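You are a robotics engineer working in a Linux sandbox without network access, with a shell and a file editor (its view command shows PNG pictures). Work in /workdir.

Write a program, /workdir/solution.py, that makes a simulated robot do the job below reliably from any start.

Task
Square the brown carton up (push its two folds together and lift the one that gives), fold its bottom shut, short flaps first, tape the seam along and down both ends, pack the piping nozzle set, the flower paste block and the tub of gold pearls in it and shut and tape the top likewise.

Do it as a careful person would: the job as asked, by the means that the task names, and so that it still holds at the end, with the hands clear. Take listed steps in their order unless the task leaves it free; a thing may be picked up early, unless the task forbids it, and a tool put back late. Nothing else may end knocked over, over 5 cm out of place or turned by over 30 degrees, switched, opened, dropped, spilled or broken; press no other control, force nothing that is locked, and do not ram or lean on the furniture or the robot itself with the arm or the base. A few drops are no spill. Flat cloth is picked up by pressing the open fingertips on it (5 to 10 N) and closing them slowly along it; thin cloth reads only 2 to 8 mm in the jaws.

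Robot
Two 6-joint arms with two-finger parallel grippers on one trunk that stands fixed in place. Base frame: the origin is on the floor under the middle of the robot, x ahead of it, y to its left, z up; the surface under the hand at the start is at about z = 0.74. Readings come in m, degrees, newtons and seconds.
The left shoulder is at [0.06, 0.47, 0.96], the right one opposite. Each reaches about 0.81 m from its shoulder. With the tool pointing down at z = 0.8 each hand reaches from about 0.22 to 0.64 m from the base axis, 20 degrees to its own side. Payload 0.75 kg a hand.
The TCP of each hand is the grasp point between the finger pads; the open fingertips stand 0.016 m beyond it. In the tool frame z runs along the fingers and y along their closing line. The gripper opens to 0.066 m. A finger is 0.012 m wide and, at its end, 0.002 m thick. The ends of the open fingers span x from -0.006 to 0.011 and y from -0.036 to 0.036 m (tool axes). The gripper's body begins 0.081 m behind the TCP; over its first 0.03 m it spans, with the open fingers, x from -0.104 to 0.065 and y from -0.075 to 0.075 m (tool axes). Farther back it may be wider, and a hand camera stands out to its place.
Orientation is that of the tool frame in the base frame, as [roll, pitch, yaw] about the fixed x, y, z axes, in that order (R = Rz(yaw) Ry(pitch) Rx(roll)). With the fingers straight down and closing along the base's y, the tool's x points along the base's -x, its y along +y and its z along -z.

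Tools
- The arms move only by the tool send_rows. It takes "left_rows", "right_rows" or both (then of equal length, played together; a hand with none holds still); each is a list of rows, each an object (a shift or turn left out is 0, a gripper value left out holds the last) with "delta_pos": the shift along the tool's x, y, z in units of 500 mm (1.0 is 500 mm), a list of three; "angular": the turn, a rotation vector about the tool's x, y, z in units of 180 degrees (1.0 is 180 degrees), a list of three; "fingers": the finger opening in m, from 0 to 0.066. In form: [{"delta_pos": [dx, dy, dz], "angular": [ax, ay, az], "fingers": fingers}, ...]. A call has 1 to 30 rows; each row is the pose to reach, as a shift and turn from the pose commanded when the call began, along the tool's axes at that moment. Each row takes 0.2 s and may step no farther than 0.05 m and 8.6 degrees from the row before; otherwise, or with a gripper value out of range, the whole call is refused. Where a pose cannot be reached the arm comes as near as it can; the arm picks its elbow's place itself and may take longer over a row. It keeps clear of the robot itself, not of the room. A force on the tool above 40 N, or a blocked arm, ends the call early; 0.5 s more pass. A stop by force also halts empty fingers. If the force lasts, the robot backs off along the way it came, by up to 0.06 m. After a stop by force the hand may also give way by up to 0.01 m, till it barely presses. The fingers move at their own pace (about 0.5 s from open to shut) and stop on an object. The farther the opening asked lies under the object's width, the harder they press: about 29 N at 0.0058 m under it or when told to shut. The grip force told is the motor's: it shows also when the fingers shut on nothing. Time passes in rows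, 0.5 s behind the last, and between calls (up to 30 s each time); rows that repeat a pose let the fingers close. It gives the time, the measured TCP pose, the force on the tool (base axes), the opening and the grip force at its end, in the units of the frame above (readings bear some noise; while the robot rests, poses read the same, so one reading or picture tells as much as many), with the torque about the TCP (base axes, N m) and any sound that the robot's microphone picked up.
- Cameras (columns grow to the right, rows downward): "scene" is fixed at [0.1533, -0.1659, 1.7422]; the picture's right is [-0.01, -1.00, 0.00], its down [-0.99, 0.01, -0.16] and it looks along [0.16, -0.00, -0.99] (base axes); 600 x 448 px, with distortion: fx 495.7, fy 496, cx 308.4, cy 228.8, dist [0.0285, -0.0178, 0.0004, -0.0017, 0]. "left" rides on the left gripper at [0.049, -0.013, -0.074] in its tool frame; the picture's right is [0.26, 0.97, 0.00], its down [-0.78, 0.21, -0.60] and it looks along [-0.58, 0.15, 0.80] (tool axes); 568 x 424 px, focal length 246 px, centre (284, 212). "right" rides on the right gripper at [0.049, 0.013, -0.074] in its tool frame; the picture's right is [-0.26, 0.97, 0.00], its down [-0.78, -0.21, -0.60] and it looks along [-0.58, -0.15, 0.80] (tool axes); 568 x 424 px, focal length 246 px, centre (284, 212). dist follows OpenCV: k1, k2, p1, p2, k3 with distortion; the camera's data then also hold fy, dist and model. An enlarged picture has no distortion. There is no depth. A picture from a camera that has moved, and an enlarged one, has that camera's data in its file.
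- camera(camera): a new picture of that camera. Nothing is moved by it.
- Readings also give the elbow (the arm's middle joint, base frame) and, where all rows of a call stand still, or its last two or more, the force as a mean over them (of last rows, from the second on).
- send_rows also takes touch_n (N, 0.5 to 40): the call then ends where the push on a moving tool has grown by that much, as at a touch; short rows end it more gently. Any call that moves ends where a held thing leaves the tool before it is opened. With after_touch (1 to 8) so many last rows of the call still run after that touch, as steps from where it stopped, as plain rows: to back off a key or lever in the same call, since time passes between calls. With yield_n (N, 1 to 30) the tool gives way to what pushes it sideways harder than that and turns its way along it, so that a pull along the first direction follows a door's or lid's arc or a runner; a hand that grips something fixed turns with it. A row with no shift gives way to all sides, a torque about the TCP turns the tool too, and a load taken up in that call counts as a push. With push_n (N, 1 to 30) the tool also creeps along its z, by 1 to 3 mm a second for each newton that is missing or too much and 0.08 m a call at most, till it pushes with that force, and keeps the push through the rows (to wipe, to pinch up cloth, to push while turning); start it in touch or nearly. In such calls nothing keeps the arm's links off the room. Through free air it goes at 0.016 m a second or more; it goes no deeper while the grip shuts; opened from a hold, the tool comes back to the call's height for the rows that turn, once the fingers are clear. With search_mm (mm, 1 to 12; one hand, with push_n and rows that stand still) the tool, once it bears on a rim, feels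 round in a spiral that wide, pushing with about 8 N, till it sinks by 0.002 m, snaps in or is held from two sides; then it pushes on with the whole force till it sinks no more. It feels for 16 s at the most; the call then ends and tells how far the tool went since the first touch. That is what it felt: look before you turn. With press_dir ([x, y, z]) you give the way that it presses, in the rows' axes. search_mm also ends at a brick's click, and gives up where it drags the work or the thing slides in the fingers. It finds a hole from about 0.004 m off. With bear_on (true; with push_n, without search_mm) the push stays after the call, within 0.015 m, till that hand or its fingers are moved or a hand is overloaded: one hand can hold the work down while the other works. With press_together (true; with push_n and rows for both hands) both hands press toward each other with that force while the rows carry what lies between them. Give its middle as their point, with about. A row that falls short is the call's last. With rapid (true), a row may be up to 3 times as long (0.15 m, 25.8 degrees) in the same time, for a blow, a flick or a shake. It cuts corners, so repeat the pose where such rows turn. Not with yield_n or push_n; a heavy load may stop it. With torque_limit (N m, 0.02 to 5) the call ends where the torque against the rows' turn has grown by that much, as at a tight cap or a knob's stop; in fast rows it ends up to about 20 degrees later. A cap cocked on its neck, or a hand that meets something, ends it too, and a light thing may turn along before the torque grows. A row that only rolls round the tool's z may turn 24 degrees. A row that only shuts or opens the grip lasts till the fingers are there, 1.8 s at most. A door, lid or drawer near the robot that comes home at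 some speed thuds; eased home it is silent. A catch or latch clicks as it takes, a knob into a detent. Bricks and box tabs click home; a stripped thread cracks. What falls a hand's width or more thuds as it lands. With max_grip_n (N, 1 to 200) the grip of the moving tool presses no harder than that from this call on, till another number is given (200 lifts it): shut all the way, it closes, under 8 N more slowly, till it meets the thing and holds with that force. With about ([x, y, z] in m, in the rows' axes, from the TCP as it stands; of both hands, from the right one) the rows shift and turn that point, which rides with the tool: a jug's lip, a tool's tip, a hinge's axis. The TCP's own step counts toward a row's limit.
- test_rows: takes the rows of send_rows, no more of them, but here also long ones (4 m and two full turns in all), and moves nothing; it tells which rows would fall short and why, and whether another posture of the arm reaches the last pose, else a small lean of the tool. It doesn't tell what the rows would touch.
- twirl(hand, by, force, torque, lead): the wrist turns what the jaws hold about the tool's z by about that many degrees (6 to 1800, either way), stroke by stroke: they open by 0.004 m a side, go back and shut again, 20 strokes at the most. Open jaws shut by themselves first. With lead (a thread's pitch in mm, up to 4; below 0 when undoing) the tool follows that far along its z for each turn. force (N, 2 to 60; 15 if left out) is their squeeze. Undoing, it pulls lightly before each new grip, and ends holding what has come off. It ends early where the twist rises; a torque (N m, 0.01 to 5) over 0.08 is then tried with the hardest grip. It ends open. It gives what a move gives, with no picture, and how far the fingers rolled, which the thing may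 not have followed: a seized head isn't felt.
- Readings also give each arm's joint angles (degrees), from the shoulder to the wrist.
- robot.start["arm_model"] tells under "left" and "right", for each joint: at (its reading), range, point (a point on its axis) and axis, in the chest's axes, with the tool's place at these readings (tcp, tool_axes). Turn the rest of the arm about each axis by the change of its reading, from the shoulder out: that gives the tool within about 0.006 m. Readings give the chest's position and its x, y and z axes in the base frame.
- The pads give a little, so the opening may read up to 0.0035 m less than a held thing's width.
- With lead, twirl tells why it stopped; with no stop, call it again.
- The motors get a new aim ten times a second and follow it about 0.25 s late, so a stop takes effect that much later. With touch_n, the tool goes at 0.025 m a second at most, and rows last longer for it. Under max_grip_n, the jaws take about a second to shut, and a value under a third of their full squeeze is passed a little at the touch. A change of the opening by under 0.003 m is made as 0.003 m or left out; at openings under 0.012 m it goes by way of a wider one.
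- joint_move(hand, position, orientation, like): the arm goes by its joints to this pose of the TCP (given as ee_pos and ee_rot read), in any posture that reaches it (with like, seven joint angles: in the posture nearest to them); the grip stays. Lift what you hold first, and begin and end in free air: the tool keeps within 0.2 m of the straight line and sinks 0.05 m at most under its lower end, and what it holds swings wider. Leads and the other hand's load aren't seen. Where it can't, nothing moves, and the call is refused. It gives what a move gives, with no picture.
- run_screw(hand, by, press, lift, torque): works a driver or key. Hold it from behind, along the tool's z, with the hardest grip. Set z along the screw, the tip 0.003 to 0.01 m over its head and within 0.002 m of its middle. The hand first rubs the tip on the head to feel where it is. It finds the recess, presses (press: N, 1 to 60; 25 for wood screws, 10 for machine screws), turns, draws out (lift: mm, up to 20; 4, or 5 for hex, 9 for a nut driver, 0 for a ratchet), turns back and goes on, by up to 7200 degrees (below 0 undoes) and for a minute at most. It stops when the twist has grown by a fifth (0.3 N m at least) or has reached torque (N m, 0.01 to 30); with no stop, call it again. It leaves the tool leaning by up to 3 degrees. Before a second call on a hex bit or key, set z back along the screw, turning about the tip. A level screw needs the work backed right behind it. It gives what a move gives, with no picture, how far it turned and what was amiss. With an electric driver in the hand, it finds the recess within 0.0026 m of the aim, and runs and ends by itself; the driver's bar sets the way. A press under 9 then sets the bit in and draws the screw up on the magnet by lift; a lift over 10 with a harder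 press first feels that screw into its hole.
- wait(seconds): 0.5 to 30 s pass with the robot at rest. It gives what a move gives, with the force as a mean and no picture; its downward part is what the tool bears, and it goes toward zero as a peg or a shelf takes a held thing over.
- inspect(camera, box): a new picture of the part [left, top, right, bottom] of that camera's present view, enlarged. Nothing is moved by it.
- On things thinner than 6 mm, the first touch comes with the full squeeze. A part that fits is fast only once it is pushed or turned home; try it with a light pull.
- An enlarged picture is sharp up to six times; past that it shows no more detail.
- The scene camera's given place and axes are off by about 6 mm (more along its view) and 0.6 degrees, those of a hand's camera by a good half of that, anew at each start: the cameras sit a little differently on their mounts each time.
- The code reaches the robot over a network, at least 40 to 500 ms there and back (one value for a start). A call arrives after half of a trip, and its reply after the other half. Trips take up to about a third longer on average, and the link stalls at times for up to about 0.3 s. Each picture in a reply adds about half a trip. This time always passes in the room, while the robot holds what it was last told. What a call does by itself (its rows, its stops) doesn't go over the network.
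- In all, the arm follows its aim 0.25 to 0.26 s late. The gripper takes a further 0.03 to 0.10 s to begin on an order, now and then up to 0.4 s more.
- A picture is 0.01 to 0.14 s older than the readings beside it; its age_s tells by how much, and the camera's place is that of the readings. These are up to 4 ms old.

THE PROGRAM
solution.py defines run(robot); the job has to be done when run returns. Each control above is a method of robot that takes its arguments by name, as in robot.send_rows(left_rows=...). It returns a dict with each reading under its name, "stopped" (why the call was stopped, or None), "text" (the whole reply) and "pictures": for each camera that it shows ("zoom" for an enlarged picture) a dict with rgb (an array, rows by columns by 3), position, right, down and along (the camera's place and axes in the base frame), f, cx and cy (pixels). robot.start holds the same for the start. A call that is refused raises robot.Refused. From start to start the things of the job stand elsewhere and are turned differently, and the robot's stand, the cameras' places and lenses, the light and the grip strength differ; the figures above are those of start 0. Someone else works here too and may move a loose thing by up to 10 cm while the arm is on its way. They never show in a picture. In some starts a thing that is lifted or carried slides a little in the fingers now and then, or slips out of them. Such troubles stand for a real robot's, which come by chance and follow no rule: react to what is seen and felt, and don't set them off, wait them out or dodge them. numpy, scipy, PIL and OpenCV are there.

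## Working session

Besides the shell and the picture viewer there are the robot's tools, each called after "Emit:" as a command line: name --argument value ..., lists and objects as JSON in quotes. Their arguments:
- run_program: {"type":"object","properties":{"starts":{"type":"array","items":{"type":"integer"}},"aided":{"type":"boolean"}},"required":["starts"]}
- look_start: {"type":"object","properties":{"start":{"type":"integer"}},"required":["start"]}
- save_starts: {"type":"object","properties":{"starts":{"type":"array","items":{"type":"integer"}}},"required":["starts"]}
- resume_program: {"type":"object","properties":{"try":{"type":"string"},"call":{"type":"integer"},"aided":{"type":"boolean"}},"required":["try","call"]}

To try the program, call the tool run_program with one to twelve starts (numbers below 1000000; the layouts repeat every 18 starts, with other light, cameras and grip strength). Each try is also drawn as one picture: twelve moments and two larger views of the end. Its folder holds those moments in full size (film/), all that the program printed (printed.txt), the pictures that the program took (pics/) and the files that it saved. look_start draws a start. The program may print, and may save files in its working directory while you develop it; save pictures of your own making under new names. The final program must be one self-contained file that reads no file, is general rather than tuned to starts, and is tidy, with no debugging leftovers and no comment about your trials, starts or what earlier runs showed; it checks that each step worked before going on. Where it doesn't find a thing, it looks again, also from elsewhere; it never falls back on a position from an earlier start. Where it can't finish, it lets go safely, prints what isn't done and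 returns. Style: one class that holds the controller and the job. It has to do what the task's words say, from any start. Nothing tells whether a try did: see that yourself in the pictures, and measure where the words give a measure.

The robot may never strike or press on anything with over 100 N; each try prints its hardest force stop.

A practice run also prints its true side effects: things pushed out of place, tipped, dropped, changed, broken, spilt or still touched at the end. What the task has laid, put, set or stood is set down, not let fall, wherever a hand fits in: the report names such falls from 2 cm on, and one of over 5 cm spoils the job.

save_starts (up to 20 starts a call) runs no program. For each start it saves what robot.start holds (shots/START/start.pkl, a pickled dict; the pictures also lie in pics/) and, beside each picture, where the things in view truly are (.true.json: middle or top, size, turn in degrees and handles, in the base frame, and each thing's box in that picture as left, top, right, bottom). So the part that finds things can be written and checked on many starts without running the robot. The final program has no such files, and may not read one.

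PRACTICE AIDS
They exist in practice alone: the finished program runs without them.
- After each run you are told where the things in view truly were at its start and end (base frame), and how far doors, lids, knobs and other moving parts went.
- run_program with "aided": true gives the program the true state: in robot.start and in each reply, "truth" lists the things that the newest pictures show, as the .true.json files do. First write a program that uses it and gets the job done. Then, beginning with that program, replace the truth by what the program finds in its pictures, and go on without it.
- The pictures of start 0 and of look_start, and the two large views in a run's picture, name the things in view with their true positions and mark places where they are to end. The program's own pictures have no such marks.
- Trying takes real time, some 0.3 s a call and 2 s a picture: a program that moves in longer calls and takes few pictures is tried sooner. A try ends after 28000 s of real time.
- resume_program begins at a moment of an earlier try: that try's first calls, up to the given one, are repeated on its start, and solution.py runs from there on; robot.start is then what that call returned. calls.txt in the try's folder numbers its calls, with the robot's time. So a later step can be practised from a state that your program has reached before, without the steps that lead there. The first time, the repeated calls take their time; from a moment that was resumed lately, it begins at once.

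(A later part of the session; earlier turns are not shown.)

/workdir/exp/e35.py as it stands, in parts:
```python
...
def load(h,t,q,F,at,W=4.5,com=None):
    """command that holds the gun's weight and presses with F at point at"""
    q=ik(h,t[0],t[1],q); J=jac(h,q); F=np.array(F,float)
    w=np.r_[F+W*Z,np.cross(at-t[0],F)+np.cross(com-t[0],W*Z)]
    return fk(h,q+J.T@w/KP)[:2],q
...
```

```bash
cd /workdir && for n in 15 19 20 21 22 23; do echo "## e$n"; sed -n '/^def run/,$p' exp/e$n.py; done
```

```text
## e15
def run(robot):
    b=B(robot,STATE); b.n=49; b.pic(); u=U(35); v=np.cross(u,Z); C=V(0.35,-0.1,0.866); P=C+0.085*v-0.02*u
    b.go(right=[(P+0.135*Z,pinchR(u,-4,20,-1))],step=0.015); b.tr()
    b.go(right=[(P+0.104*Z,pinchR(u,-4,20,-1))],step=0.008); b.tr()
    b.go(right=(None,None,0.04),hold=2,quiet=True)
    b.go(right=(P+0.17*Z-0.03*u-0.02*v,pinchR(u,5,20,-1)),step=0.015,quiet=True); b.pic(); b.tr(); b.mark('a')
    C,u,a,w,th=boxf(b); u=flat(u); v=np.cross(u,Z); C=C+0.105*(-u)+0.105*u
    b.jgo(right=pinch_short(C+0.07*Z,u,-1,0,f=0.05),quiet=True)
    b.go(right=pinch_short(C,u,-1,0),step=0.015); b.tr()
    b.go(right=(None,None,0),hold=3,quiet=True); b.tr()
    for ph in(15,30,45,55):
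        b.go(right=pinch_short(C,u,-1,ph),step=0.01,astep=4,quiet=ph!=55); b.tr()
    b.pic()
    b.go(right=pinch_short(C,u,-1,20),step=0.01,astep=4,quiet=True); b.tr()
    b.go(right=(None,None,0.05),hold=3,quiet=True); b.tr()
    b.go(right=pinch_short(C,u,-1,15,r=0.14),step=0.015,quiet=True); b.tr(); b.pic(); b.mark('b')
## e19
def run(robot):
    b=B(robot,STATE); b.pic(); C,u,a,w,th=boxf(b); u=flat(u); v=np.cross(u,Z)
    S=lambda ph,**k:poke(C,u,-1,ph,**k)
    K=dict(r=0.035,dv=0.015,fw=10)
    def press(hold,last):
        b.go(right=[S(60,out=15,**K),S(90,out=10,**K),S(115,out=5,**K),S(135,out=0,**K)],step=0.01,quiet=True); b.tr()
        for p,o in last:
            b.go(right=S(p,out=o,**K),step=0.008); b.tr()
        if hold: b.call('wait',seconds=hold)
        b.go(right=[S(110,out=0,**K),S(70,out=10,up=0.02,**K)],step=0.015,quiet=True); b.tr()
    press(0,[(150,-8),(165,-15)])
    press(0,[(165,-15)])
    press(12,[(165,-15)])
    b.go(right=S(90,out=15,up=0.09,**K),step=0.015,quiet=True); b.tr(); b.mark('b')
## e20
def run(robot):
    b=B(robot,STATE); b.pic(); C,u,a,w,th=boxf(b); u=flat(u); v=np.cross(u,Z)
    p,R=b.cmd['left']; T=rv(Z,-43); C2=V(0.34,-0.01,C[2]); p2=C2+T@(p-C)
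    b.go(left=[(p+0.025*Z,R),(p2+0.025*Z,T@R),(p2,T@R)],right=(b.cmd['right'][0]+V(0,-0.08,0.03),None),step=0.012,quiet=True)
    b.go(left=(None,None,0.05),hold=2,quiet=True)
    b.pic(); b.tr(); C,u,a,w,th=boxf(b) if b.r.__class__.__name__!='F' else (C2,T@u,0,0,0); u=flat(u); v=np.cross(u,Z)
    b.go(left=pinch_long(C,u,1,-6,du=0.09,psi=-40,sx=1,r=0.13),step=0.015,quiet=True)
    Rr=lambda ph,**k:pinch_long(C,u,1,ph,**{**dict(du=-0.03,psi=12,sx=-1),**k})
    b.jgo(left=poke(C,u,1,0,off=0.05,up=0.05,dv=0.015),right=(Rr(-5,r=0.115,du=-0.06)[0],Rr(12,psi=30)[1],0.05),quiet=True)
    b.go(right=Rr(-5),step=0.015,quiet=True)
    b.go(right=(None,None,0),hold=3); b.tr()
    b.pic(); C,u,a,w,th=boxf(b) if b.r.__class__.__name__!='F' else (C,u,0,0,0); u=flat(u); v=np.cross(u,Z)
    S=lambda ph,**k:poke(C,u,1,ph,**k)
    b.go(left=[S(0,off=0.03,dv=0.025),S(0,dv=0.025)],step=0.015,quiet=True); b.tr()
    K=dict(dv=0.015,fw=10)
    b.go(left=[S(20,dv=0.025),S(45,dv=0.02,r=0.055)],step=0.008); b.tr()
    if abs(boxf(b)[4]-90)>25: b.pic(); return
    b.go(left=[S(70,out=25,r=0.045,**K),S(90,out=20,r=0.04,**K),S(115,out=10,r=0.035,**K),S(135,out=0,r=0.035,**K),S(155,out=-8,r=0.035,**K)],step=0.008); b.tr()
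    b.call('wait',seconds=15)
    b.go(left=[S(110,out=5,r=0.035,**K),S(70,out=20,up=0.09,r=0.035,**K)],step=0.015,quiet=True); b.tr(); b.mark('a')
    F=lambda ph,**k:poke_long(C,u,-1,ph,du=0.03,sw=30,**k)
    b.go(left=[F(0,off=0.04,up=0.06),F(0,off=0.03),F(0)],step=0.02,quiet=True)
    for p in(30,60,100):
        b.go(left=[F(p-15,out=25),F(p,out=20)],step=0.008,quiet=p!=100); b.tr()
    b.pic(); b.call('wait',seconds=15)
    b.go(left=F(40,up=0.06),step=0.015,quiet=True); b.tr()
    b.go(left=(V(0.3,0.15,1.05),None),quiet=True)
    for p in(25,45,58):
        b.go(right=Rr(p),step=0.01,astep=4,quiet=p!=58); b.tr()
    b.call('wait',seconds=20); b.tr()
    b.go(right=Rr(45),step=0.01,astep=4,quiet=True)
    b.go(right=(None,None,0.03),hold=2,quiet=True); b.tr()
    b.go(right=[Rr(40,r=0.11),Rr(20,r=0.14,du=-0.15,psi=30)],step=0.015,quiet=True); b.pic(); b.tr(); b.mark('b')
## e21
def run(robot):
    b=B(robot,STATE); C,u,v=look(b)
    b.go(right=(None,None,0.05),hold=2,quiet=True)
    b.go(right=[pinch_long(C,u,1,10,r=0.115,du=-0.05,psi=25,f=0.05),pinch_long(C,u,1,10,r=0.13,du=-0.22,psi=20,f=0.05)],step=0.02,quiet=True)
    b.jgo(left=(pinch_long(C,u,1,-6,du=0.05,r=0.115)[0],pinch_long(C,u,1,8,psi=-30,sx=1)[1],0.05),quiet=True)
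    b.go(left=pinch_long(C,u,1,-6,du=0.03,psi=-25,sx=1),step=0.015,quiet=True)
    b.go(left=(None,None,0),hold=3); C,u,v=look(b)
    p,R=b.cmd['left']; C2=V(0.345,-0.03,C[2]); Ts=[rv(Z,k*47/4) for k in range(5)]
    P=[C+(C2-C)*k/4+T@(p-C) for k,T in enumerate(Ts)]; Rs=[T@R for T in Ts]
    b.go(left=[(p+0.025*Z,R)]+[(x+0.025*Z,r) for x,r in zip(P,Rs)][1:]+[(P[-1],Rs[-1])],step=0.012)
    b.go(left=(None,None,0.05),hold=2,quiet=True)
    C,u,v=look(b,C2,Ts[-1]@u)
    b.go(left=(P[-1]+0.06*Z+0.05*u,Rs[-1]),step=0.015,quiet=True)
    F=lambda s,ph,**k:pad(C,s*v,0.075,0.051,ph,**k)
    b.jgo(left=F(1,0,off=0.025,up=0.045,out=35),right=F(-1,0,off=0.025,up=0.04),quiet=True)
    both(b,lambda h,s:[F(s,0,off=0.02),F(s,0)],step=0.015,quiet=True); b.tr()
    for p in(30,60,80,100):
        both(b,lambda h,s:[F(s,p-15),F(s,p)],step=0.008,quiet=p not in(30,100)); b.tr()
    b.pic(); b.call('wait',seconds=20); b.tr()
    both(b,lambda h,s:[F(s,70),F(s,40,up=0.03)],step=0.015,quiet=True); C,u,v=look(b,C,u); b.mark('a')
## e22
def run(robot):
    b=B(robot,None); b.n=118; b.truth=STATE['truth']; C,u,v=look(b,V(0.345,-0.03,0.866),U(51))
    p,R=b.cmd['left']; H=C+0.0768*v+0.051*Z
    def LP(a): T=rv(u,-a); return H+T@(p-H),T@R
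    b.go(left=[LP(a) for a in(12,24,36)],step=0.01,astep=4); b.tr()
    b.go(left=[LP(a) for a in(24,12,6)],step=0.01,astep=4,quiet=True); C,u,v=look(b,C,u)
    F=lambda ph,du=-0.02,**k:pad(C+du*u,-v,0.075,0.051,ph,out=33,**k)
    b.jgo(right=F(0,off=0.03,up=0.04),quiet=True)
    b.go(right=[F(0,off=0.02),F(0)],step=0.015,quiet=True)
    for q in(30,60,100):
        b.go(right=[F(q-15),F(q)],step=0.008,quiet=q==60); b.tr()
    b.go(right=F(90,du=-0.06,r=0.05,up=-0.012),step=0.008); C,u,v=look(b,C,u)
    def G(ph,r=0.045,sw=30,up=0):
        return tip(onflap(C+0.075*v+0.051*Z,v,ph,r,0.003)-0.033*v+0.05*u+up*Z,frame(-Z-u*np.tan(np.radians(sw)),u),0.066)
    b.go(left=(None,None,0.066),hold=2,quiet=True); b.tr()
    b.go(left=G(10),step=0.01,quiet=True); b.tr()
    for q in(30,60,90):
        b.go(left=[G(q-15),G(q)],step=0.008); b.tr()
    b.go(left=G(90,up=-0.015),step=0.008); b.tr(); b.pic()
    b.go(right=[F(70,du=-0.06,up=0.03),F(0,du=-0.1,up=0.05,off=0.05)],step=0.02,quiet=True); look(b,C,u); b.pic('left'); b.mark('a')
## e23
def run(robot):
    b=B(robot,STATE); C,u,v=look(b,V(0.345,-0.03,0.866),U(51)); C[2]=0.866
    b.go(left=(b.cmd['left'][0]-0.005*Z,None),quiet=True)
    def groove(pt,ph,t=17):
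        R=frame(-Z+v*np.tan(np.radians(t))+u*np.tan(np.radians(12)),u); y=R[:,1]*np.sign(R[:,1]@v)
        return tip(pt-0.034*y,R,0.066)
    H=C-0.075*v+0.051*Z-0.02*u
    b.jgo(right=groove(onflap(H,-v,0,0.10,0.03),0),quiet=True)
    b.go(right=[groove(onflap(H,-v,0,0.06,0.02),0),groove(onflap(H,-v,0,0.06,0.006),0)],step=0.015,quiet=True)
    if not press(b,'right','left',H,-v,groove): b.pic(); return
    b.go(left=(None,None,0.066),hold=2,quiet=True); C,u,v=look(b,C,u); b.mark('a')
    def G(pt,ph): return tip(pt-0.033*v,frame(-Z-u*np.tan(np.radians(30)),u),0.066)
    H=C+0.075*v+0.051*Z+0.05*u
    b.go(left=G(onflap(H,v,0,0.05,0.008),0),step=0.01,quiet=True); b.tr()
    if not press(b,'left','right',H,v,G,r=0.047): b.pic(); return
    b.pic(); p,R=b.cmd['right']
    b.go(right=[(p+0.05*Z-0.01*v,R),(p+0.12*Z-0.12*u-0.05*v,R)],step=0.02,quiet=True); look(b,C,u); b.rep('left'); b.pic('left'); b.mark('b')
```

```bash
cd /workdir && for n in 13 14 27 28 29 30 31; do echo "## e$n"; sed -n '/^def run/,$p' exp/e$n.py; done
```

```text
## e13
def run(robot):
    b=B(robot,STATE); b.pic(); C,u,a,w,th=boxf(b); u=flat(u); v=np.cross(u,Z)
    def S(s,ph,t,r=0.05,off=0.0055,up=0):
        return tip(onflap(C+s*0.105*u+0.047*Z,s*u,ph,r,off)+up*Z,lean(s*u,t),0.066)
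    b.jgo(left=S(1,0,50,off=0.06,up=0.04),right=S(-1,0,50,off=0.06,up=0.04),quiet=True)
    both(b,lambda h,s:[S(s,0,50,off=0.03),S(s,0,50)],step=0.015,quiet=True); b.tr()
    for p in(10,20,30,45,60,90):
        both(b,lambda h,s:S(s,p,50),step=0.008,quiet=p not in(45,90)); b.tr()
        if abs(boxf(b)[4]-90)>25: b.pic(); return
    b.pic()
    both(b,lambda h,s:S(s,90,50,up=0.07),step=0.015,quiet=True); b.tr()
    both(b,lambda h,s:[S(s,90,45,r=0.04),S(s,110,40,r=0.04),S(s,135,35,r=0.04)],step=0.01); b.tr(); b.pic()
    both(b,lambda h,s:S(s,90,45,up=0.06),step=0.015,quiet=True); b.tr()
    b.go(left=S(1,0,45,off=0.06,up=0.06),right=S(-1,0,45,off=0.06,up=0.06),quiet=True); b.pic(); b.tr(); b.mark('a')
## e14
def run(robot):
    b=B(robot,STATE); b.n=49; b.pic()
    b.go(right=(V(0.435,-0.06,0.966),pinchR(Y,-8,20,-1)),step=0.008); b.tr()
    C,u,a,w,th=boxf(b); u=flat(u); v=np.cross(u,Z)
    def S(s,ph,t,r=0.05,off=0.0055,up=0,dv=0):
        return tip(onflap(C+s*0.105*u+0.047*Z,s*u,ph,r,off)+up*Z+dv*v,side(u,s,t),0.0)
    b.jgo(left=S(1,0,40,off=0.06,up=0.04,dv=0.05),quiet=True)
    b.go(left=[S(1,0,40,off=0.03,dv=0.05),S(1,0,40,dv=0.05)],step=0.015); b.tr()
    for p,dv in((15,0.05),(30,0.05),(45,0.045),(70,0.03),(100,0.01)):
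        b.go(left=S(1,p,40 if p<90 else 33,dv=dv),step=0.008,quiet=p not in(45,100)); b.tr()
        if abs(boxf(b)[4]-90)>25: b.pic(); return
    b.pic()
    b.go(left=S(1,90,35,up=0.07),step=0.015,quiet=True); b.tr(); b.mark('a')
    for p in(120,135,150):
        b.go(left=S(1,p,20,r=0.04,dv=-0.01),step=0.008); b.tr()
    b.pic()
    b.go(left=S(1,90,35,up=0.07),step=0.015,quiet=True); b.tr(); b.mark('b')
## e27
def run(robot):
    b=B(robot,STATE); C,u,v=look(b,V(0.356,-0.034,0.866),U(58)); G=GT(35); M=np.array([u,v,Z])
    t=b.truth['red tape gun']; c=V(*t['centre']); Rg=rv(Z,t['yaw']); p=c+Rg@G[0]; R=Rg@G[1]
    b.jgo(right=(p+0.08*Z-0.04*R[:,2],R,0.05),quiet=True); b.go(right=[(p-0.04*R[:,2],R),(p+0.001*Z,R)],step=0.015)
    b.go(right=(None,None,0.0),hold=4,quiet=True)
    b.go(right=[(p+0.1*Z,R),(V(0.36,-0.5,1.08),R)],step=0.02); b.pic(); G=inhand(b,G)
    q=ik('right',*at_roller(C-0.22*u+0.06*Z,gunR(u,20),G)); print(np.degrees(q))
    jq(b,'right',[q]); b.pic(); G=inhand(b,G); b.mem['G']=G; b.mark('a')
    def P(a,z,th,Fu=0,Fz=0):
        return at_roller(C+a*u+z*Z,gunR(u,th),G)+(Fu*u+Fz*Z,G[1].T@(ROLLER-G[0]),None)
    def mv(*L,step=0.006):
        track(b,{'right':[P(*l) for l in L]},step=step,W={'right':(5.5,G[1].T@(V(0.03,0,0)-G[0]))})
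        p,R=b.pose('right'); Rg=R@G[1].T; print(b.n,L[-1],'roller',np.round(M@(p+Rg@(ROLLER-G[0])-C)*1e3),'th %.0f'%np.degrees(np.arctan2(Rg[:,0]@u,-Rg[2,0])),'o%.1f'%(b.last['right_opening']*1e3),'L',np.round(M@(b.pose('left')[0]-C)*1e3))
    mv((-0.15,-0.005,20),step=0.015); b.pic(); G=inhand(b,G); b.mem['G']=G
    mv((-0.13,-0.005,20)); mv((-0.12,-0.005,20,4)); mv((-0.12,0.005,20,4)); mv((-0.12,0.005,20,6),(-0.12,0.015,20,6)); mv((-0.12,0.015,20,8),(-0.12,0.025,20,8)); mv((-0.12,0.05,20,8)); b.pic(); b.tr(); inhand(b,G)
    mv((-0.117,0.061,20,6,-3),(-0.108,0.066,20,3,-8),(-0.09,0.066,15,2,-9)); mv((-0.04,0.066,10,2,-9)); b.pic('left'); b.pic(); b.tr(); inhand(b,G); b.mark('b')
## e28
def run(robot):
    b=B(robot,STATE); C=V(0.356,-0.034,0.866); u=U(58); v=np.cross(u,Z); G=GT(35); M=np.array([u,v,Z])
    b.pic(); G=inhand(b,G); TH=35
    q=ik('right',*at_roller(C-0.17*u+0.03*Z,gunR(u,TH-5),G)); print(np.degrees(q))
    jq(b,'right',[q]); b.pic(); G=inhand(b,G); b.mem['G']=G; b.mark('a')
    b.mem['L']=b.pose('left')+(-14*Z,0*Z,None)
    def P(a,z,th,Fu=0,Fz=0):
        return at_roller(C+a*u+z*Z,gunR(u,th),G)+(Fu*u+Fz*Z,G[1].T@(ROLLER-G[0]),None)
    def mv(*L,step=0.006):
        track(b,{'right':[P(*l) for l in L],'left':[b.mem['L']]},step=step,W={'right':(5.5,G[1].T@(V(0.03,0,0)-G[0]))})
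        p,R=b.pose('right'); Rg=R@G[1].T; print(b.n,L[-1],'roller',np.round(M@(p+Rg@(ROLLER-G[0])-C)*1e3),'th %.0f'%np.degrees(np.arctan2(Rg[:,0]@u,-Rg[2,0])),'o%.1f'%(b.last['right_opening']*1e3),'L',np.round(M@(b.pose('left')[0]-C)*1e3))
    mv((-0.14,-0.005,TH),step=0.015); b.pic(); G=inhand(b,G); b.mem['G']=G
    mv((-0.12,-0.005,TH),(-0.117,-0.005,TH,5)); mv((-0.117,0.02,TH,5)); mv((-0.117,0.02,TH,7),(-0.117,0.05,TH,7)); b.pic(); b.tr(); inhand(b,G)
    mv((-0.114,0.061,TH-3,5,-4),(-0.105,0.066,TH-8,2,-8),(-0.09,0.066,15,1,-9)); mv((-0.04,0.066,10,1,-9)); b.pic('left'); b.pic(); b.tr(); inhand(b,G); b.mark('b')
## e29
def run(robot):
    b=B(robot,STATE); C=V(0.357,-0.028,0.866); u=U(60); v=np.cross(u,Z); G=b.mem['G']; M=np.array([u,v,Z]); TH=35; b.mem.pop('trk')
    def P(a,z,th,Fu=0,Fz=0):
        return at_roller(C+a*u+z*Z,gunR(u,th),G)+(Fu*u+Fz*Z,G[1].T@(ROLLER-G[0]),None)
    def mv(*L,step=0.006,left=None):
        track(b,{'right':[P(*l) for l in L],'left':left or [b.mem['L']]},step=step,W={'right':(5.5,G[1].T@(V(0.03,0,0)-G[0]))})
        p,R=b.pose('right'); Rg=R@G[1].T; print(b.n,L[-1],'roller',np.round(M@(p+Rg@(ROLLER-G[0])-C)*1e3),'th %.0f'%np.degrees(np.arctan2(Rg[:,0]@u,-Rg[2,0])),'o%.1f'%(b.last['right_opening']*1e3),'L',np.round(M@(b.pose('left')[0]-C)*1e3))
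    mv((-0.112,0.065,TH,5)); mv((-0.112,0.085,TH,1)); b.pic(); G=inhand(b,G)
    mv((-0.10,0.075,TH-8),(-0.098,0.066,TH-10,1,-8)); mv((-0.07,0.066,15,2,-9)); mv((-0.04,0.066,10,2,-9)); b.pic('left'); b.pic(); b.tr(); G=inhand(b,G); b.mem['G']=G; b.mark('b')
    # left hand to the back flap's side
    p,R=b.pose('left'); S=lambda du,up,f=None:tip(C+du*u+0.056*v+(0.0545+up)*Z,frame(-Z-v*np.tan(np.radians(38))-u*np.tan(np.radians(20)),u))[:2]
    mv((-0.04,0.066,10,0,-9),left=[(p+0.02*Z,R,0*Z,0*Z,None)],step=0.015); b.pic(); b.tr()
    mv((-0.04,0.066,10,0,-9),left=[S(0.06,0.03)+(0*Z,0*Z,0.0),S(0.05,0.0)+(-14*Z,0*Z,0.0)],step=0.015); b.mem['L']=S(0.05,0)+(-14*Z,0*Z,0.0)
    b.pic('left'); b.pic(); b.tr(); b.mark('c')
    mv((0.02,0.066,-15,2,-9)); mv((0.095,0.066,-45,2,-8)); b.pic(); b.tr(); G=inhand(b,G); b.mem['G']=G; b.mark('d'); b.zoom(C+0.05*Z,0.15)
## e30
def run(robot):
    b=B(robot,STATE); C=V(0.353,-0.036,0.866); u=U(60); v=np.cross(u,Z); G=b.mem['G']; M=np.array([u,v,Z]); b.mem['trk'].pop('right')
    def P(a,z,th,Fu=0,Fz=0):
        return at_roller(C+a*u+z*Z,gunR(u,th),G)+(Fu*u+Fz*Z,G[1].T@(ROLLER-G[0]),None)
    def mv(*L,step=0.006,left=None):
        track(b,{'right':[P(*l) for l in L],'left':left or [b.mem['L']]},step=step,W={'right':(5.5,G[1].T@(V(0.03,0,0)-G[0]))})
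        p,R=b.pose('right'); Rg=R@G[1].T; print(b.n,L[-1],'roller',np.round(M@(p+Rg@(ROLLER-G[0])-C)*1e3),'th %.0f'%np.degrees(np.arctan2(Rg[:,0]@u,-Rg[2,0])),'o%.1f'%(b.last['right_opening']*1e3),'L',np.round(M@(b.pose('left')[0]-C)*1e3),'q',np.round(np.degrees(b.q('right'))))
    mv((0.10,0.066,-52,1,-7)); mv((0.112,0.066,-55,1,-5)); mv((0.122,0.06,-57,0,-2)); mv((0.122,0.042,-60,0,0),(0.117,0.042,-60,-5.5,0)); b.pic(); inhand(b,G); b.mark('a')
    mv((0.117,0.025,-60,-5.5,0)); mv((0.117,0.0,-60,-5.5,0)); b.pic(); b.tr(); G=inhand(b,G); b.mem['G']=G; b.mark('b')
    for th in(-50,-42,-35,-28): mv((0.117,0.0,th,-5,0))
    b.pic(); inhand(b,G); b.mark('c')
    mv((0.15,0.0,-30,0,0)); mv((0.16,0.1,-30,0,0),step=0.012); mv((0.05,0.16,-20,0,0),(-0.05,0.16,0,0,0),step=0.02); b.pic(); b.tr()
    p,R=b.pose('left'); b.go(left=(p+0.06*Z+0.03*v,R,0.066),quiet=True); 
    b.jgo(left=(C+0.17*u+0.08*v+0.06*Z,frame(-u*0.5-v*0.5-Z*0.7,u+v),0.066),quiet=True); b.pic('left'); b.zoom(C+0.05*Z,0.17); b.mark('d')
## e31
def run(robot):
    b=B(robot,STATE); b.mem.pop('trk'); G=GT(35); b.pic(); C,u=boxf(b)[:2]; u=flat(u); G=inhand(b,G)
    p,R=b.cmd['left']; b.go(left=(p+0.1*Z+0.05*Y,R),quiet=True)
    b.jgo(left=(V(0.3,0.2,1.1),frame(-Z-0.3*Y,-X)),quiet=True)
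    Rg=rv(Z,30); c=V(0.43,-0.52,0.769); P=lambda z:(c+Rg@G[0]+z*Z,Rg@G[1])
    jq(b,'right',[ik('right',*P(0.25))]); b.pic(); G=inhand(b,G)
    W={'right':(5.5,G[1].T@(V(0.03,0,0)-G[0]))}
    track(b,{'right':[P(0.04)+(0*Z,0*Z,None)]},W=W); b.rep('right')
    track(b,{'right':[P(0.0)+(0*Z,0*Z,None),P(0)+(-6*Z,0*Z,None)]},W=W,step=0.008); b.rep('right'); b.pic(); b.tr()
    b.go(right=(None,None,0.05),hold=2,quiet=True); p,R=b.pose('right'); b.go(right=[(p-0.05*R[:,2],R),(p+0.15*Z-0.05*R[:,2],R)],quiet=True); b.pic(); b.tr()
    for nm,x,fs in(('a',Z,(0.066,0.05,0.0)),('b',X,(0.066,))):
        R=frame(-Y,x); b.jgo(left=(V(0.33,-0.05,1.2),R,0.066),quiet=True)
        for f in fs:
            b.go(left=(None,None,f),hold=2,quiet=True); b.zoom(V(0.33,0.02,1.2),0.13); b.mem['m%s%d'%(nm,f*1e3)]=b.pose('left')
    b.mark('a'); b.pic(); C,u=boxf(b)[:2]; u=flat(u); v=np.cross(u,Z); g0=np.degrees(np.arctan2(-u[0],u[1])); C[2]=0.85; print(C,g0)
    S={'left':1,'right':-1}
    def pads(C,g,k,F,gap=0,up=0):
        v=np.cross(U(g),Z); return {h:wall_pose(C+up*Z,s*v,0.0785,rv(s*v,-s*180*k),25-60*k,F,gap=gap) for h,s in S.items()}
    def mv(L,**k):
        track(b,{h:[l[h] for l in L] for h in S},**k); print(b.n,*[np.round((b.pose(h)[0]-L[-1][h][0])*1e3) for h in S]); b.pic(); b.tr()
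    b.jgo(**{h:t[:2]+(0.066,) for h,t in pads(C,g0,0,0,0.05,0.1).items()},quiet=True)
    mv([pads(C,g0,0,0,0.04),pads(C,g0,0,0,0.01)]); mv([pads(C,g0,0,0,0),pads(C,g0,0,6)],step=0.008); b.mark('b')
    D=V(0.36,0.0,0.93)
    mv([pads(C+0.02*Z,g0,0,6),pads(D,85,0,6)],step=0.012)
    mv([pads(D,85,k,6) for k in np.linspace(0,0.5,13)[1:]],astep=7.9); mv([pads(D,85,k,6) for k in np.linspace(0.5,1,13)[1:]],astep=7.9)
    E=V(0.36,0.04,0.81); mv([pads(E+0.02*Z,85,1,6),pads(E-0.01*Z,85,1,6)],step=0.01); b.mark('c')
    mv([pads(E,85,1,0),pads(E,85,1,0,0.03),pads(E,85,1,0,0.08,0.15)],step=0.015); b.mark('d')
```

```bash
cd /workdir && for n in 11 12 16 17 18; do echo "## e$n"; sed -n '/^def run/,$p' exp/e$n.py; done; cat tools/body.py; tail -30 runs/017*/printed.txt | cut -c1-200
```

```text
## e11
def run(robot):
    b=B(robot,STATE); b.n=34; b.pic(); c,u,v=geo(b)
    p,R=b.cmd['right']
    b.go(right=[(p+0.03*Z-0.03*u,R),(p+0.06*Z-0.12*u,R),(p+0.16*Z-0.2*u,R)],left=(V(0.4,0.15,1.0),None),step=0.015); b.tr()
    b.call('wait',seconds=3); b.pic(); b.tr(); b.mark('a')
    C,u,a,w,th=boxf(b); u=flat(u); print(C,u,th)
    tumble(b,C,u,0.0785,0.126,V(0.4,-0.04,0),r0=15); b.mark('b')
## e12
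def run(robot):
    b=B(robot,STATE); b.n=44; b.pic()
    b.go(right=(V(0.34,-0.08,1.08),pinchR(Y,20,20,-1)),step=0.015); b.tr()
    b.go(right=(V(0.40,-0.06,1.06),pinchR(Y,-10,20,-1)),step=0.015); b.pic(); b.tr()
    b.go(right=(V(0.42,-0.05,0.99),pinchR(Y,-10,20,-1)),step=0.008); b.tr()
    b.go(right=(V(0.43,-0.05,0.965),pinchR(Y,-3,20,-1)),step=0.008); b.tr()
    b.go(right=(None,None,0.04),hold=3); b.tr()
    b.go(right=(V(0.42,-0.1,1.06),pinchR(Y,5,30,-1)),step=0.015); b.pic(); b.tr(); print(boxf(b))
    b.mark('a')
## e16
def run(robot):
    b=B(robot,STATE); b.pic(); C,u,a,w,th=boxf(b); u=flat(u); v=np.cross(u,Z)
    def S(s,ph,t,r=0.052,off=0.0055,up=0,dv=0):
        return tip(onflap(C+s*0.105*u+0.047*Z,s*u,ph,r,off)+up*Z+dv*v,side(u,s,t,1),0.0)
    b.jgo(left=S(1,0,40,off=0.06,up=0.05),right=S(-1,0,40,off=0.06,up=0.05))
    b.go(left=[S(1,0,40,off=0.03),S(1,0,40)],right=[S(-1,0,40,off=0.03),S(-1,20,40)],step=0.015,quiet=True); b.tr()
    for p,q in((20,30),(45,50),(70,70),(90,90)):
        b.go(left=S(1,p,38),right=S(-1,q,38),step=0.008,quiet=p!=90); b.tr()
        if abs(boxf(b)[4]-90)>25: b.pic(); return
    both(b,lambda h,s:S(s,70,35,up=0.05),step=0.015,quiet=True); b.tr(); b.mark('a')
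    both(b,lambda h,s:[S(s,90,30,r=0.042),S(s,115,25,r=0.042)],step=0.01,quiet=True); b.tr()
    for p in(135,):
        both(b,lambda h,s:S(s,p,20,r=0.042),step=0.008); b.tr()
    both(b,lambda h,s:S(s,p,20,r=0.042,up=-0.012),step=0.008); b.tr()
    b.pic()
    both(b,lambda h,s:S(s,90,25,up=0.07),step=0.015,quiet=True); b.tr(); b.mark('b')
## e17
def run(robot):
    b=B(robot,STATE); b.pic(); C,u,a,w,th=boxf(b); u=flat(u); v=np.cross(u,Z)
    ul=rv(Z,-(90-th))@u; ul=flat(-np.cross(V(*b.truth['left bottom flap']['axis']),Z)); ul*=np.sign(ul@u); print(u,ul,th)
    CL=C+0.105*(u-ul)
    def S(s,ph,t,r=0.055,off=0.0055,up=0,dv=0):
        return tip(onflap(C+s*0.105*u+0.047*Z,s*ul,ph,r,off)+up*Z+dv*v,side(u,s,t,1),0.0)
    b.jgo(left=pinch_short(CL+0.02*ul,ul,1,-20,r=0.115,f=0.06),right=S(-1,0,35,off=0.06,up=0.05),quiet=True)
    b.go(left=[pinch_short(CL+0.02*ul*0,ul,1,-5,r=0.1),pinch_short(CL,ul,1,0)],step=0.015,quiet=True)
    b.go(left=(None,None,0),hold=3); b.tr()
    b.pic(); C,u,a,w,th=boxf(b); u=flat(u); v=np.cross(u,Z)
    b.go(right=[S(-1,0,35,off=0.03),S(-1,0,35)],step=0.015,quiet=True); b.tr()
    for p in(15,30,50,70,90):
        b.go(right=S(-1,p,35),step=0.008,quiet=p!=90); b.tr()
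        if abs(boxf(b)[4]-90)>25: b.pic(); return
    b.go(right=S(-1,30,35,up=0.03),step=0.015,quiet=True); b.tr(); b.mark('a')
    b.go(right=[S(-1,60,30,r=0.045),S(-1,90,25,r=0.045),S(-1,115,15,r=0.045)],step=0.01,quiet=True); b.tr()
    b.go(right=S(-1,135,10,r=0.045),step=0.008); b.tr()
    b.go(right=S(-1,135,10,r=0.045,up=-0.012),step=0.008); b.tr()
    b.pic()
    b.go(right=S(-1,90,15,r=0.035,up=0.08),step=0.015,quiet=True); b.tr(); b.mark('b')
## e18
def run(robot):
    b=B(robot,STATE); b.pic(); C,u,a,w,th=boxf(b); u=flat(u); v=np.cross(u,Z)
    L=lambda **k:pinch_long(C,u,1,-6,du=0.03,psi=-25,sx=1,**k)
    b.jgo(left=pinch_long(C,u,1,-6,du=0.09,psi=-40,sx=1,r=0.13,f=0.05),right=poke(C,u,-1,0,off=0.05,up=0.05,dv=0.04),quiet=True)
    b.go(left=L(),step=0.015,quiet=True)
    b.go(left=(None,None,0),hold=3); b.tr()
    b.pic(); C,u,a,w,th=boxf(b); u=flat(u); v=np.cross(u,Z)
    S=lambda ph,**k:poke(C,u,-1,ph,**k)
    b.go(right=[S(15,off=0.03,dv=0.05),S(20,dv=0.05)],step=0.015,quiet=True); b.tr()
    for p,dv in((35,0.05),(55,0.05),(75,0.045),(95,0.03)):
        b.go(right=S(p,dv=dv),step=0.008,quiet=p!=95); b.tr()
        if abs(boxf(b)[4]-90)>25: b.pic(); return
    b.go(right=S(40,dv=0.015,up=0.02,r=0.04),step=0.015,quiet=True); b.tr(); b.mark('a')
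    K=dict(r=0.035,dv=0.015,fw=10)
    b.go(right=[S(60,out=25,**K),S(90,out=20,**K),S(115,out=15,**K)],step=0.01,quiet=True); b.tr()
    b.go(right=S(135,out=10,**K),step=0.008); b.tr()
    b.go(right=S(135,out=10,up=-0.012,**K),step=0.008); b.tr()
    b.pic()
    b.go(right=S(90,out=15,up=0.09,**K),step=0.015,quiet=True); b.tr(); b.mark('b')
import numpy as np
def _box(x,y,z,d=12):
    g=[np.linspace(a,b,max(2,int((b-a)/d)+1)) for a,b in(x,y,z)]; P=np.stack(np.meshgrid(*g,indexing='ij'),-1)
    m=np.ones(P.shape[:3],bool); m[1:-1,1:-1,1:-1]=False; return P[m]/1e3
def hand_points(h,op):
    c=-13 if h=='left' else 13; o=op*500
    P=[_box((-25,25),(-75,75),(-100,-73)),_box((-104,-65),(-22,22),(-125,-90)),_box((-121,-80),(-22,22),(-140,-118)),_box((-70,-20),(-15,15),(-135,-105)),_box((42,65),(c-13,c+13),(-88,-62)),_box((20,45),(-10,10),(-100,-82)),_box((-22,22),(-28,28),(-200,-100))]
    for s in(1,-1):
        for z,hx,t in((16,6,3),(0,8,7),(-20,16,14),(-40,28,26),(-60,30,27)):
            P.append(np.array([[x,s*(o+y),z] for x in(-hx,0,hx) for y in(0,t)])/1e3)
    return np.vstack(P)
def body(G,h,q,op):
    p,R,J,_=G['forward'](h,q); H=hand_points(h,op)@R.T+p; t=np.linspace(0,1,14)[:,None]
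    A=np.vstack([J[1]+(J[2]-J[1])*t,J[2]+(J[3]-J[2])*t]); return np.vstack([H,A]),np.r_[np.zeros(len(H)),np.full(14,.04),np.full(14,.032)],len(H)
def gap(a,b):
    from scipy.spatial.distance import cdist
    return (cdist(a[0],b[0])-a[1][:,None]-b[1][None]).min()
def plate(a):
    P,r,n=a; P,r=np.vstack([P[:n],P[n+8:]]),np.r_[r[:n],r[n+8:]]
    return (np.hypot(np.maximum(P[:,0]-0.174,0),np.maximum(P[:,2]-0.86,0))-r).min()
46 R p[ 336  -78 1077] e[-4  2 -3] a[-0.6  0.3  0.6] F[-4 -5 -3] o2.3 q[ 57   6  84  -5  63 -36]
   T BBF=-9.9 FTF=1.3 LW=83.5 carton[244 -65 905]y-89t62
47 R p[ 399  -57 1056] e[-1  3 -4] a[-0.6  0.2  0.2] F[-8 -7 -5] o2.3 q[ 43  34  44  21  96 -42]
   T BBF=-10.2 FTF=1.3 LW=83.5 carton[232 -44 958]y-88t92
49 R p[416 -45 990] e[-4  5  0] a[-0.2  0.2  0.5] F[0 0 2] o2.3 q[ 43  37  50  21  86 -46]
   T BBF=-10.3 FTF=1.3 LW=83.5 carton[250 -30 891]y-88t91
50 R p[432 -47 971] e[2 3 6] a[ 0.5  0.2 -0.1] F[ 5  1 13] o2.5 q[ 43  35  58  18  76 -49]
   T BBF=-4.1 BTF=2.5 FTF=1.3 LW=83.5 carton[270 -31 874]y-88t93
51 R p[428 -45 965] e[-2  5  0] a[0.  0.4 0.3] F[2 1 2] o40.5 q[ 43  35  58  17  75 -49]
   T BBF=-6.8 BTF=1.2 FTF=1.6 LW=83.5 carton[259 -31 866]y-88t90
52 R p[ 420  -93 1048] e[ -1   7 -12] a[-0.9  1.5  0.3] F[8 6 2] o40.5 q[ 39  18  73  22  69 -57]
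   T BBF=-6.8 BTF=1.2 FTF=1.6 LW=83.5 carton[259 -31 866]y-88t90
(array([ 0.3355, -0.0372,  0.866 ]), array([-0.03  ,  0.9996,  0.    ]), array([-0., -0., -1.]), array([ 0.9996,  0.03  , -0.    ]), 83.5)
MARK a 53
```

```bash
cd /workdir && grep -l "pinchR(u,50" exp/*.py; for n in 10 9; do sed -n '/^def run/,$p' exp/e$n.py; done; ls runs | tr '\n' ' '; cat runs/016*/printed.txt | cut -c1-170 | tail -22; ls runs/016*/ runs/016*/film
```

```text
def run(robot):
    b=B(robot,STATE); c,u,v=geo(b)
    def RT(s,t): return frame(rv(v,-s*t)@-Z,-v)
    def arc(ph,r=0.135):
        c,u,v=geo(b); a=np.radians(ph); return c-0.105*u+0.0035*Z+r*(-np.cos(a)*u+np.sin(a)*Z)+0.005*(-np.sin(a)*u-np.cos(a)*Z)
    pl,Rl=b.cmd['left']; pr,Rr=b.cmd['right']
    b.go(left=(pl-0.09*u,Rl),right=(pr-0.09*u-0.015*Z,Rr),step=0.01); b.tr()
    R=RT(-1,20)
    for ph in(100,110):
        b.go(right=b.ff('right',tip(arc(ph),R),3*u-1*Z),step=0.005); b.tr()
    b.pic(); b.mark('a')
    pl,Rl=b.cmd['left']
    b.go(right=b.ff('right',tip(arc(116),R),2*u-3*Z),step=0.005); b.tr()
    b.go(left=[(pl+0.04*u+0.005*Z,Rl),(pl+0.12*u+0.08*Z,Rl)],step=0.02,quiet=True); b.tr()
    for top in(140,160,174):
        th=b.truth['left wall']['now']
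        if th<95: break
        b.go(right=[b.ff('right',tip(arc(p),R),1*u-3*Z) for p in np.linspace(th+3,top,6)],step=0.01); b.tr()
        if top==140: b.pic()
        b.go(right=[tip(arc(p),R) for p in np.linspace(top,top-25,4)],step=0.01,quiet=True); b.tr()
        b.go(right=[tip(arc(p),R) for p in np.linspace(top-25,80,6)],step=0.01,quiet=True); b.tr()
    b.pic(); b.mark('b')
def run(robot):
    b=B(robot,STATE); c,u,v=geo(b); G=grasp_T(35); b.n=21
    top=c+0.012*Z; P=lambda s,h,al: at_roller(top+s*u+(0.012+h)*Z,gunR(u,al),G)
    b.cmd['right']=P(-0.06,-0.04,-20)
    b.zoom(top-0.1*u,0.15)
    b.go(right=P(-0.06,0.03,-20),step=0.005); b.tr()
    b.go(right=P(-0.04,0.1,-20),step=0.005); b.tr(); b.pic('left'); b.zoom(top-0.1*u,0.15); b.pic('right')
    print([t for t in b.seen])
    b.mark('c')
    b.go(right=P(0.03,0.12,-20),step=0.005); b.tr(); b.pic('left'); b.zoom(top-0.1*u,0.15)
002_start6 003_start6 004_start6 005_start15 006_start15 007_start15 008_start15 009_start15 010_start15 011_start15 012_start15 013_start15 014_start15 015_start15 016_start15 017_start15 018_start15 019_start15 020_start15 021_start15 022_start15 023_start15 024_start15 025_start15 026_start15 027_start15 028_start15 029_start15 030_start15 031_start15 032_start15 033_start15 034_start15 035_start15 036_start15 037_start15 038_start15 039_start15 040_start15 041_start15 042_start15 043_start15 044_start1 044_start12 044_start15 044_start9 045_start0 045_start10 045_start12 045_start13 045_start15 045_start16 045_start2 045_start7 045_start8 046_start10 047_start10 047_start16 047_start7 048_start10 40 L p[ 300  251 1004] e[0 1 4] a[-0.9 -0.2  0.1] F[ 6 -3  0] o65.9 q[ 26 -15 122  32  62  13]
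40 R p[ 308 -231  912] e[ -6   6 -13] a[-1.   0.7  0.4] F[ 2  5 -2] o65.9 q[  50  -12  152 -132   16   68]
41 R p[ 372 -219  886] e[-11   5 -13] a[-1.   1.   0.7] F[-3 -3  0] o65.9 q[  40    3  142 -169   17   97]
   T LW=87.2 carton[ 478 -183  742]y-79t0 pe gun[ 444 -529  769]y38t0
43 R p[ 382 -216  911] e[ -5   7 -16] a[-1.7  0.9  0.8] F[ 4  4 -2] o6.5 q[  41    0  142 -164   18   90]
   T BBF=-20.7 FTF=3.1 LW=83.0 carton[ 478 -178  745]y-82t3 pe gun[ 444 -529  769]y38t0
44 R p[325 -77 986] e[ -5   3 -14] a[-1.   0.5  0.3] F[-1 -5  0] o6.9 q[ 64   5 107 -32  38 -12]
   T BBF=-23.4 FTF=5.7 LW=84.5 carton[351 -68 788]y-94t24
46 R p[419 -28 990] e[-11  12 -10] a[-0.4 -0.   1.2] F[-6 -5  2] o6.3 q[ 45  38  49  18  83 -46]
   T BBF=-51.2 FTF=7.0 LTF=1.1 LW=112.3 carton[373 -78 811]y-90t38
(array([ 0.4165, -0.0495,  0.8673]), array([0., 1., 0.]), array([ 0.7915, -0.    , -0.6112]), array([ 0.6112, -0.    ,  0.7915]), 112.3)
48 R p[424 -12 973] e[-26  28   5] a[1.2 0.2 1.2] F[ 0  8 19] o3.2 q[ 46  40  48  17  79 -46]
   T BBF=-50.5 FTF=7.9 LTF=1.3 LW=120.7 RTF=-1.8 carton[376 -79 815]y-90t40
49 R p[443 -32 954] e[ -7   8 -14] a[-0.7  0.7  0.6] F[-3 -1  2] o50.8 q[ 43  42  49  17  79 -48]
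   T BBF=-28.2 FTF=6.1 LTF=1.2 LW=125.5 RTF=-1.5 carton[ 440 -118  817]y-66t41
50 R p[ 423  -79 1002] e[ -7  11 -28] a[-2.2  2.   0.7] F[7 6 0] o50.4 q[ 40  22  76  22  64 -58]
   T BBF=-25.1 FTF=2.8 LTF=1.3 LW=88.9 RTF=-1.4 carton[412 -90 801]y-71t30
(array([ 0.4486, -0.0787,  0.8675]), array([-0.3329,  0.943 ,  0.001 ]), array([ 0.8173,  0.2891, -0.4984]), array([0.4702, 0.1651, 0.867 ]), 88.9)
MARK a 51
runs/016_start15/:
calls.txt
film
film.png
log.pkl
pics
printed.txt
solution.py
state_a.pkl

runs/016_start15/film:
00_65s.png
01_74s.png
02_77s.png
03_77s.png
04_83s.png
05_91s.png
06_91s.png
07_91s.png
08_93s.png
09_98s.png
10_98s.png
11_98s.png
```

```bash
cd /workdir && sed -n '/^def run/,$p' runs/016_start15/solution.py | cut -c1-220; python3 - <<'E'
from PIL import Image
im=Image.open('runs/030_start15/film.png'); print(im.size)
E
ls runs/030_start15/film runs/030_start15/pics
```

```text
def run(robot):
    b=B(robot,STATE); b.pic(); C,u,a,w,th=boxf(b); u=flat(u); v=np.cross(u,Z)
    Hn=C+0.075*Z+0.002*Z-0.051*v-0.02*u
    D=lambda r,v: -Z*np.cos(np.radians(r))+v*np.sin(np.radians(r))
    R=pinchR(u,50,20,-1); P=Hn-0.05*v
    b.jgo(right=(P-0.07*v+0.03*Z,R,0.066),left=(V(0.3,0.25,1.0),rv(X,-30)@DOWN,0.066))
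    b.go(right=[(P-0.06*v+0.004*Z,R),(P+0.004*Z,R)],step=0.015); b.pic('right'); b.tr()
    b.go(right=(Hn-0.055*D(55,v),pinchR(u,55,20,-1),0.0),step=0.006,hold=3); b.tr()
    b.go(right=(V(0.33,-0.08,1.0),pinchR(Y,35,20,-1)),step=0.015); b.pic(); b.tr()
    b.go(right=(V(0.43,-0.04,1.0),pinchR(Y,-5,20,-1)),step=0.015); b.pic(); b.tr()
    print(boxf(b))
    b.go(right=(V(0.45,-0.04,0.968),pinchR(Y,-3,20,-1)),step=0.008); b.tr()
    b.go(right=(None,None,0.05),hold=3); b.tr()
    b.go(right=(V(0.43,-0.09,1.03),pinchR(Y,5,30,-1)),step=0.015); b.pic(); b.tr(); print(boxf(b))
    b.mark('a')
(1280, 1000)
runs/030_start15/film:
00_229s.png
01_233s.png
02_233s.png
03_246s.png
04_246s.png
05_251s.png
06_251s.png
07_263s.png
08_263s.png
09_266s.png
10_266s.png
11_266s.png

runs/030_start15/pics:
164_scene.json
164_scene.png
179_scene.json
179_scene.png
191_scene.json
191_scene.png
193_scene.json
193_scene.png
194_left.json
194_left.png
```

View /workdir/runs/030_start15/film.png

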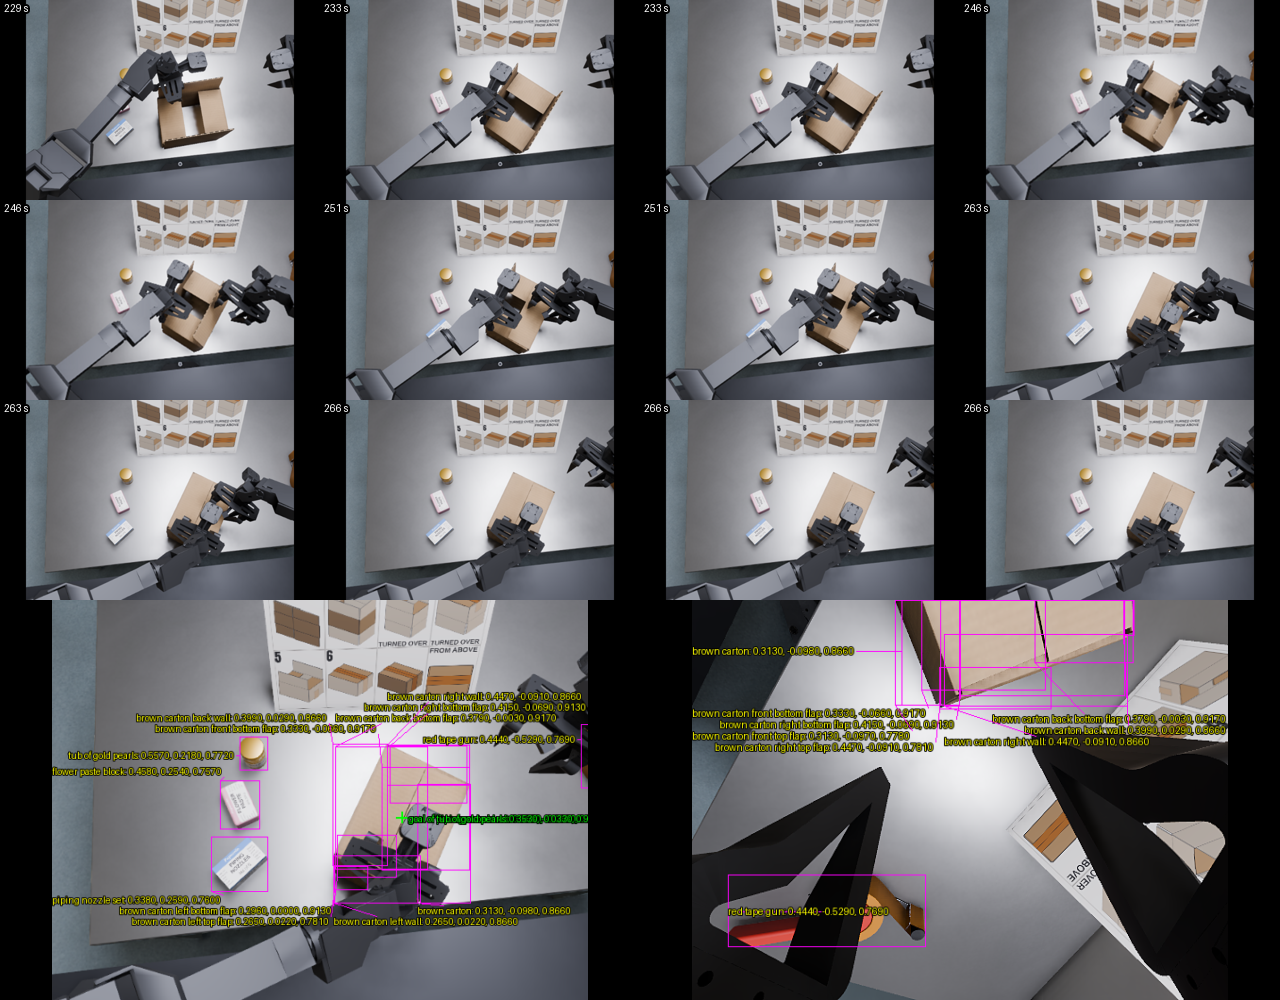

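```bash
cd /workdir && python3 - <<'E'
import json,glob
for s in range(18):
    T={}
    for f in glob.glob(f'shots/{s}/pics/*.true.json'):
        for t in json.load(open(f))['things']: T.setdefault(t['name'],t)
    def g(n):
        t=T.get(n); 
        return '%4d %4d y%4d'%(t['centre'][0]*1e3,t['centre'][1]*1e3,t['yaw']) if t else '      -        '
    print('%2d'%s,'L',g('carton leaflet'),'C',g('brown carton'),'G',g('red tape gun'),'N',g('piping nozzle set'),'P',g('flower paste block'),'T',g('tub of gold pearls')[:9])
print([k for k in T if 'brown' not in k])
E
```

```text
 0 L  640 -225 y -90 C  320 -150 y -90 G  345 -545 y  10 N  276  102 y  77 P  350   75 y -90 T  445   55
 1 L  698 -216 y -87 C  361  -90 y -87 G  387 -444 y   2 N  277   89 y -81 P  379  150 y -91 T  520  115
 2 L  704 -187 y -99 C  411 -183 y-121 G  406 -515 y   4 N  297   88 y -96 P  410  108 y  78 T  509   83
 3 L       -         C  396 -130 y -75 G  427 -450 y  13 N  320   71 y -23 P  437   96 y -63 T  553  106
 4 L  682 -145 y -96 C  361  -96 y -90 G  415 -482 y  -2 N  286  167 y 114 P  398  140 y-172 T  491  114
 5 L  640 -125 y -90 C  320  -50 y -90 G       -         N  230  166 y-111 P  336  212 y -60 T  445  155
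 6 L  758 -135 y -79 C       -         G  456 -496 y  16 N  331   64 y 118 P  442  145 y -42 T  561  100
 7 L  795 -191 y -79 C       -         G  502 -554 y  14 N  406   11 y 168 P  519   45 y -83 T  600   86
 8 L  579 -124 y -92 C  318  -72 y-119 G  335 -440 y   1 N  239  158 y-105 P  346  152 y  69 T  466  174
 9 L  701 -301 y -89 C  395 -206 y-121 G  393 -547 y  13 N  283   86 y -71 P  405   45 y -61 T  494   50
10 L  708  -68 y -92 C  352  -18 y-100 G  389 -362 y  20 N  284  248 y  39 P  398  242 y-127 T  494  216
11 L  640 -175 y -90 C  320 -100 y -90 G  345 -495 y  10 N  239   66 y-116 P  366   84 y  67 T  445  105
12 L  630 -135 y -91 C  346  -27 y-103 G  349 -373 y  22 N  243  197 y -85 P  334  194 y -75 T  435  198
13 L  726 -250 y -85 C       -         G  429 -577 y  14 N  354   29 y -83 P  439    5 y -93 T  525    2
14 L  704 -239 y-101 C  357 -128 y -79 G  374 -508 y  23 N  286  131 y -15 P  407  136 y 154 T  513  115
15 L  738  -47 y -94 C  429    9 y -82 G  421 -368 y  25 N  338  259 y -52 P  457  253 y  19 T  557  218
16 L       -         C       -         G       -         N  307  209 y  14 P  420  137 y  74 T  502  130
17 L  640 -175 y -90 C  320 -100 y -90 G  345 -495 y  10 N  230   92 y-169 P  350  125 y -90 T  445  105
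['piping nozzle set', 'flower paste block', 'tub of gold pearls', 'red tape gun', 'carton leaflet']
```

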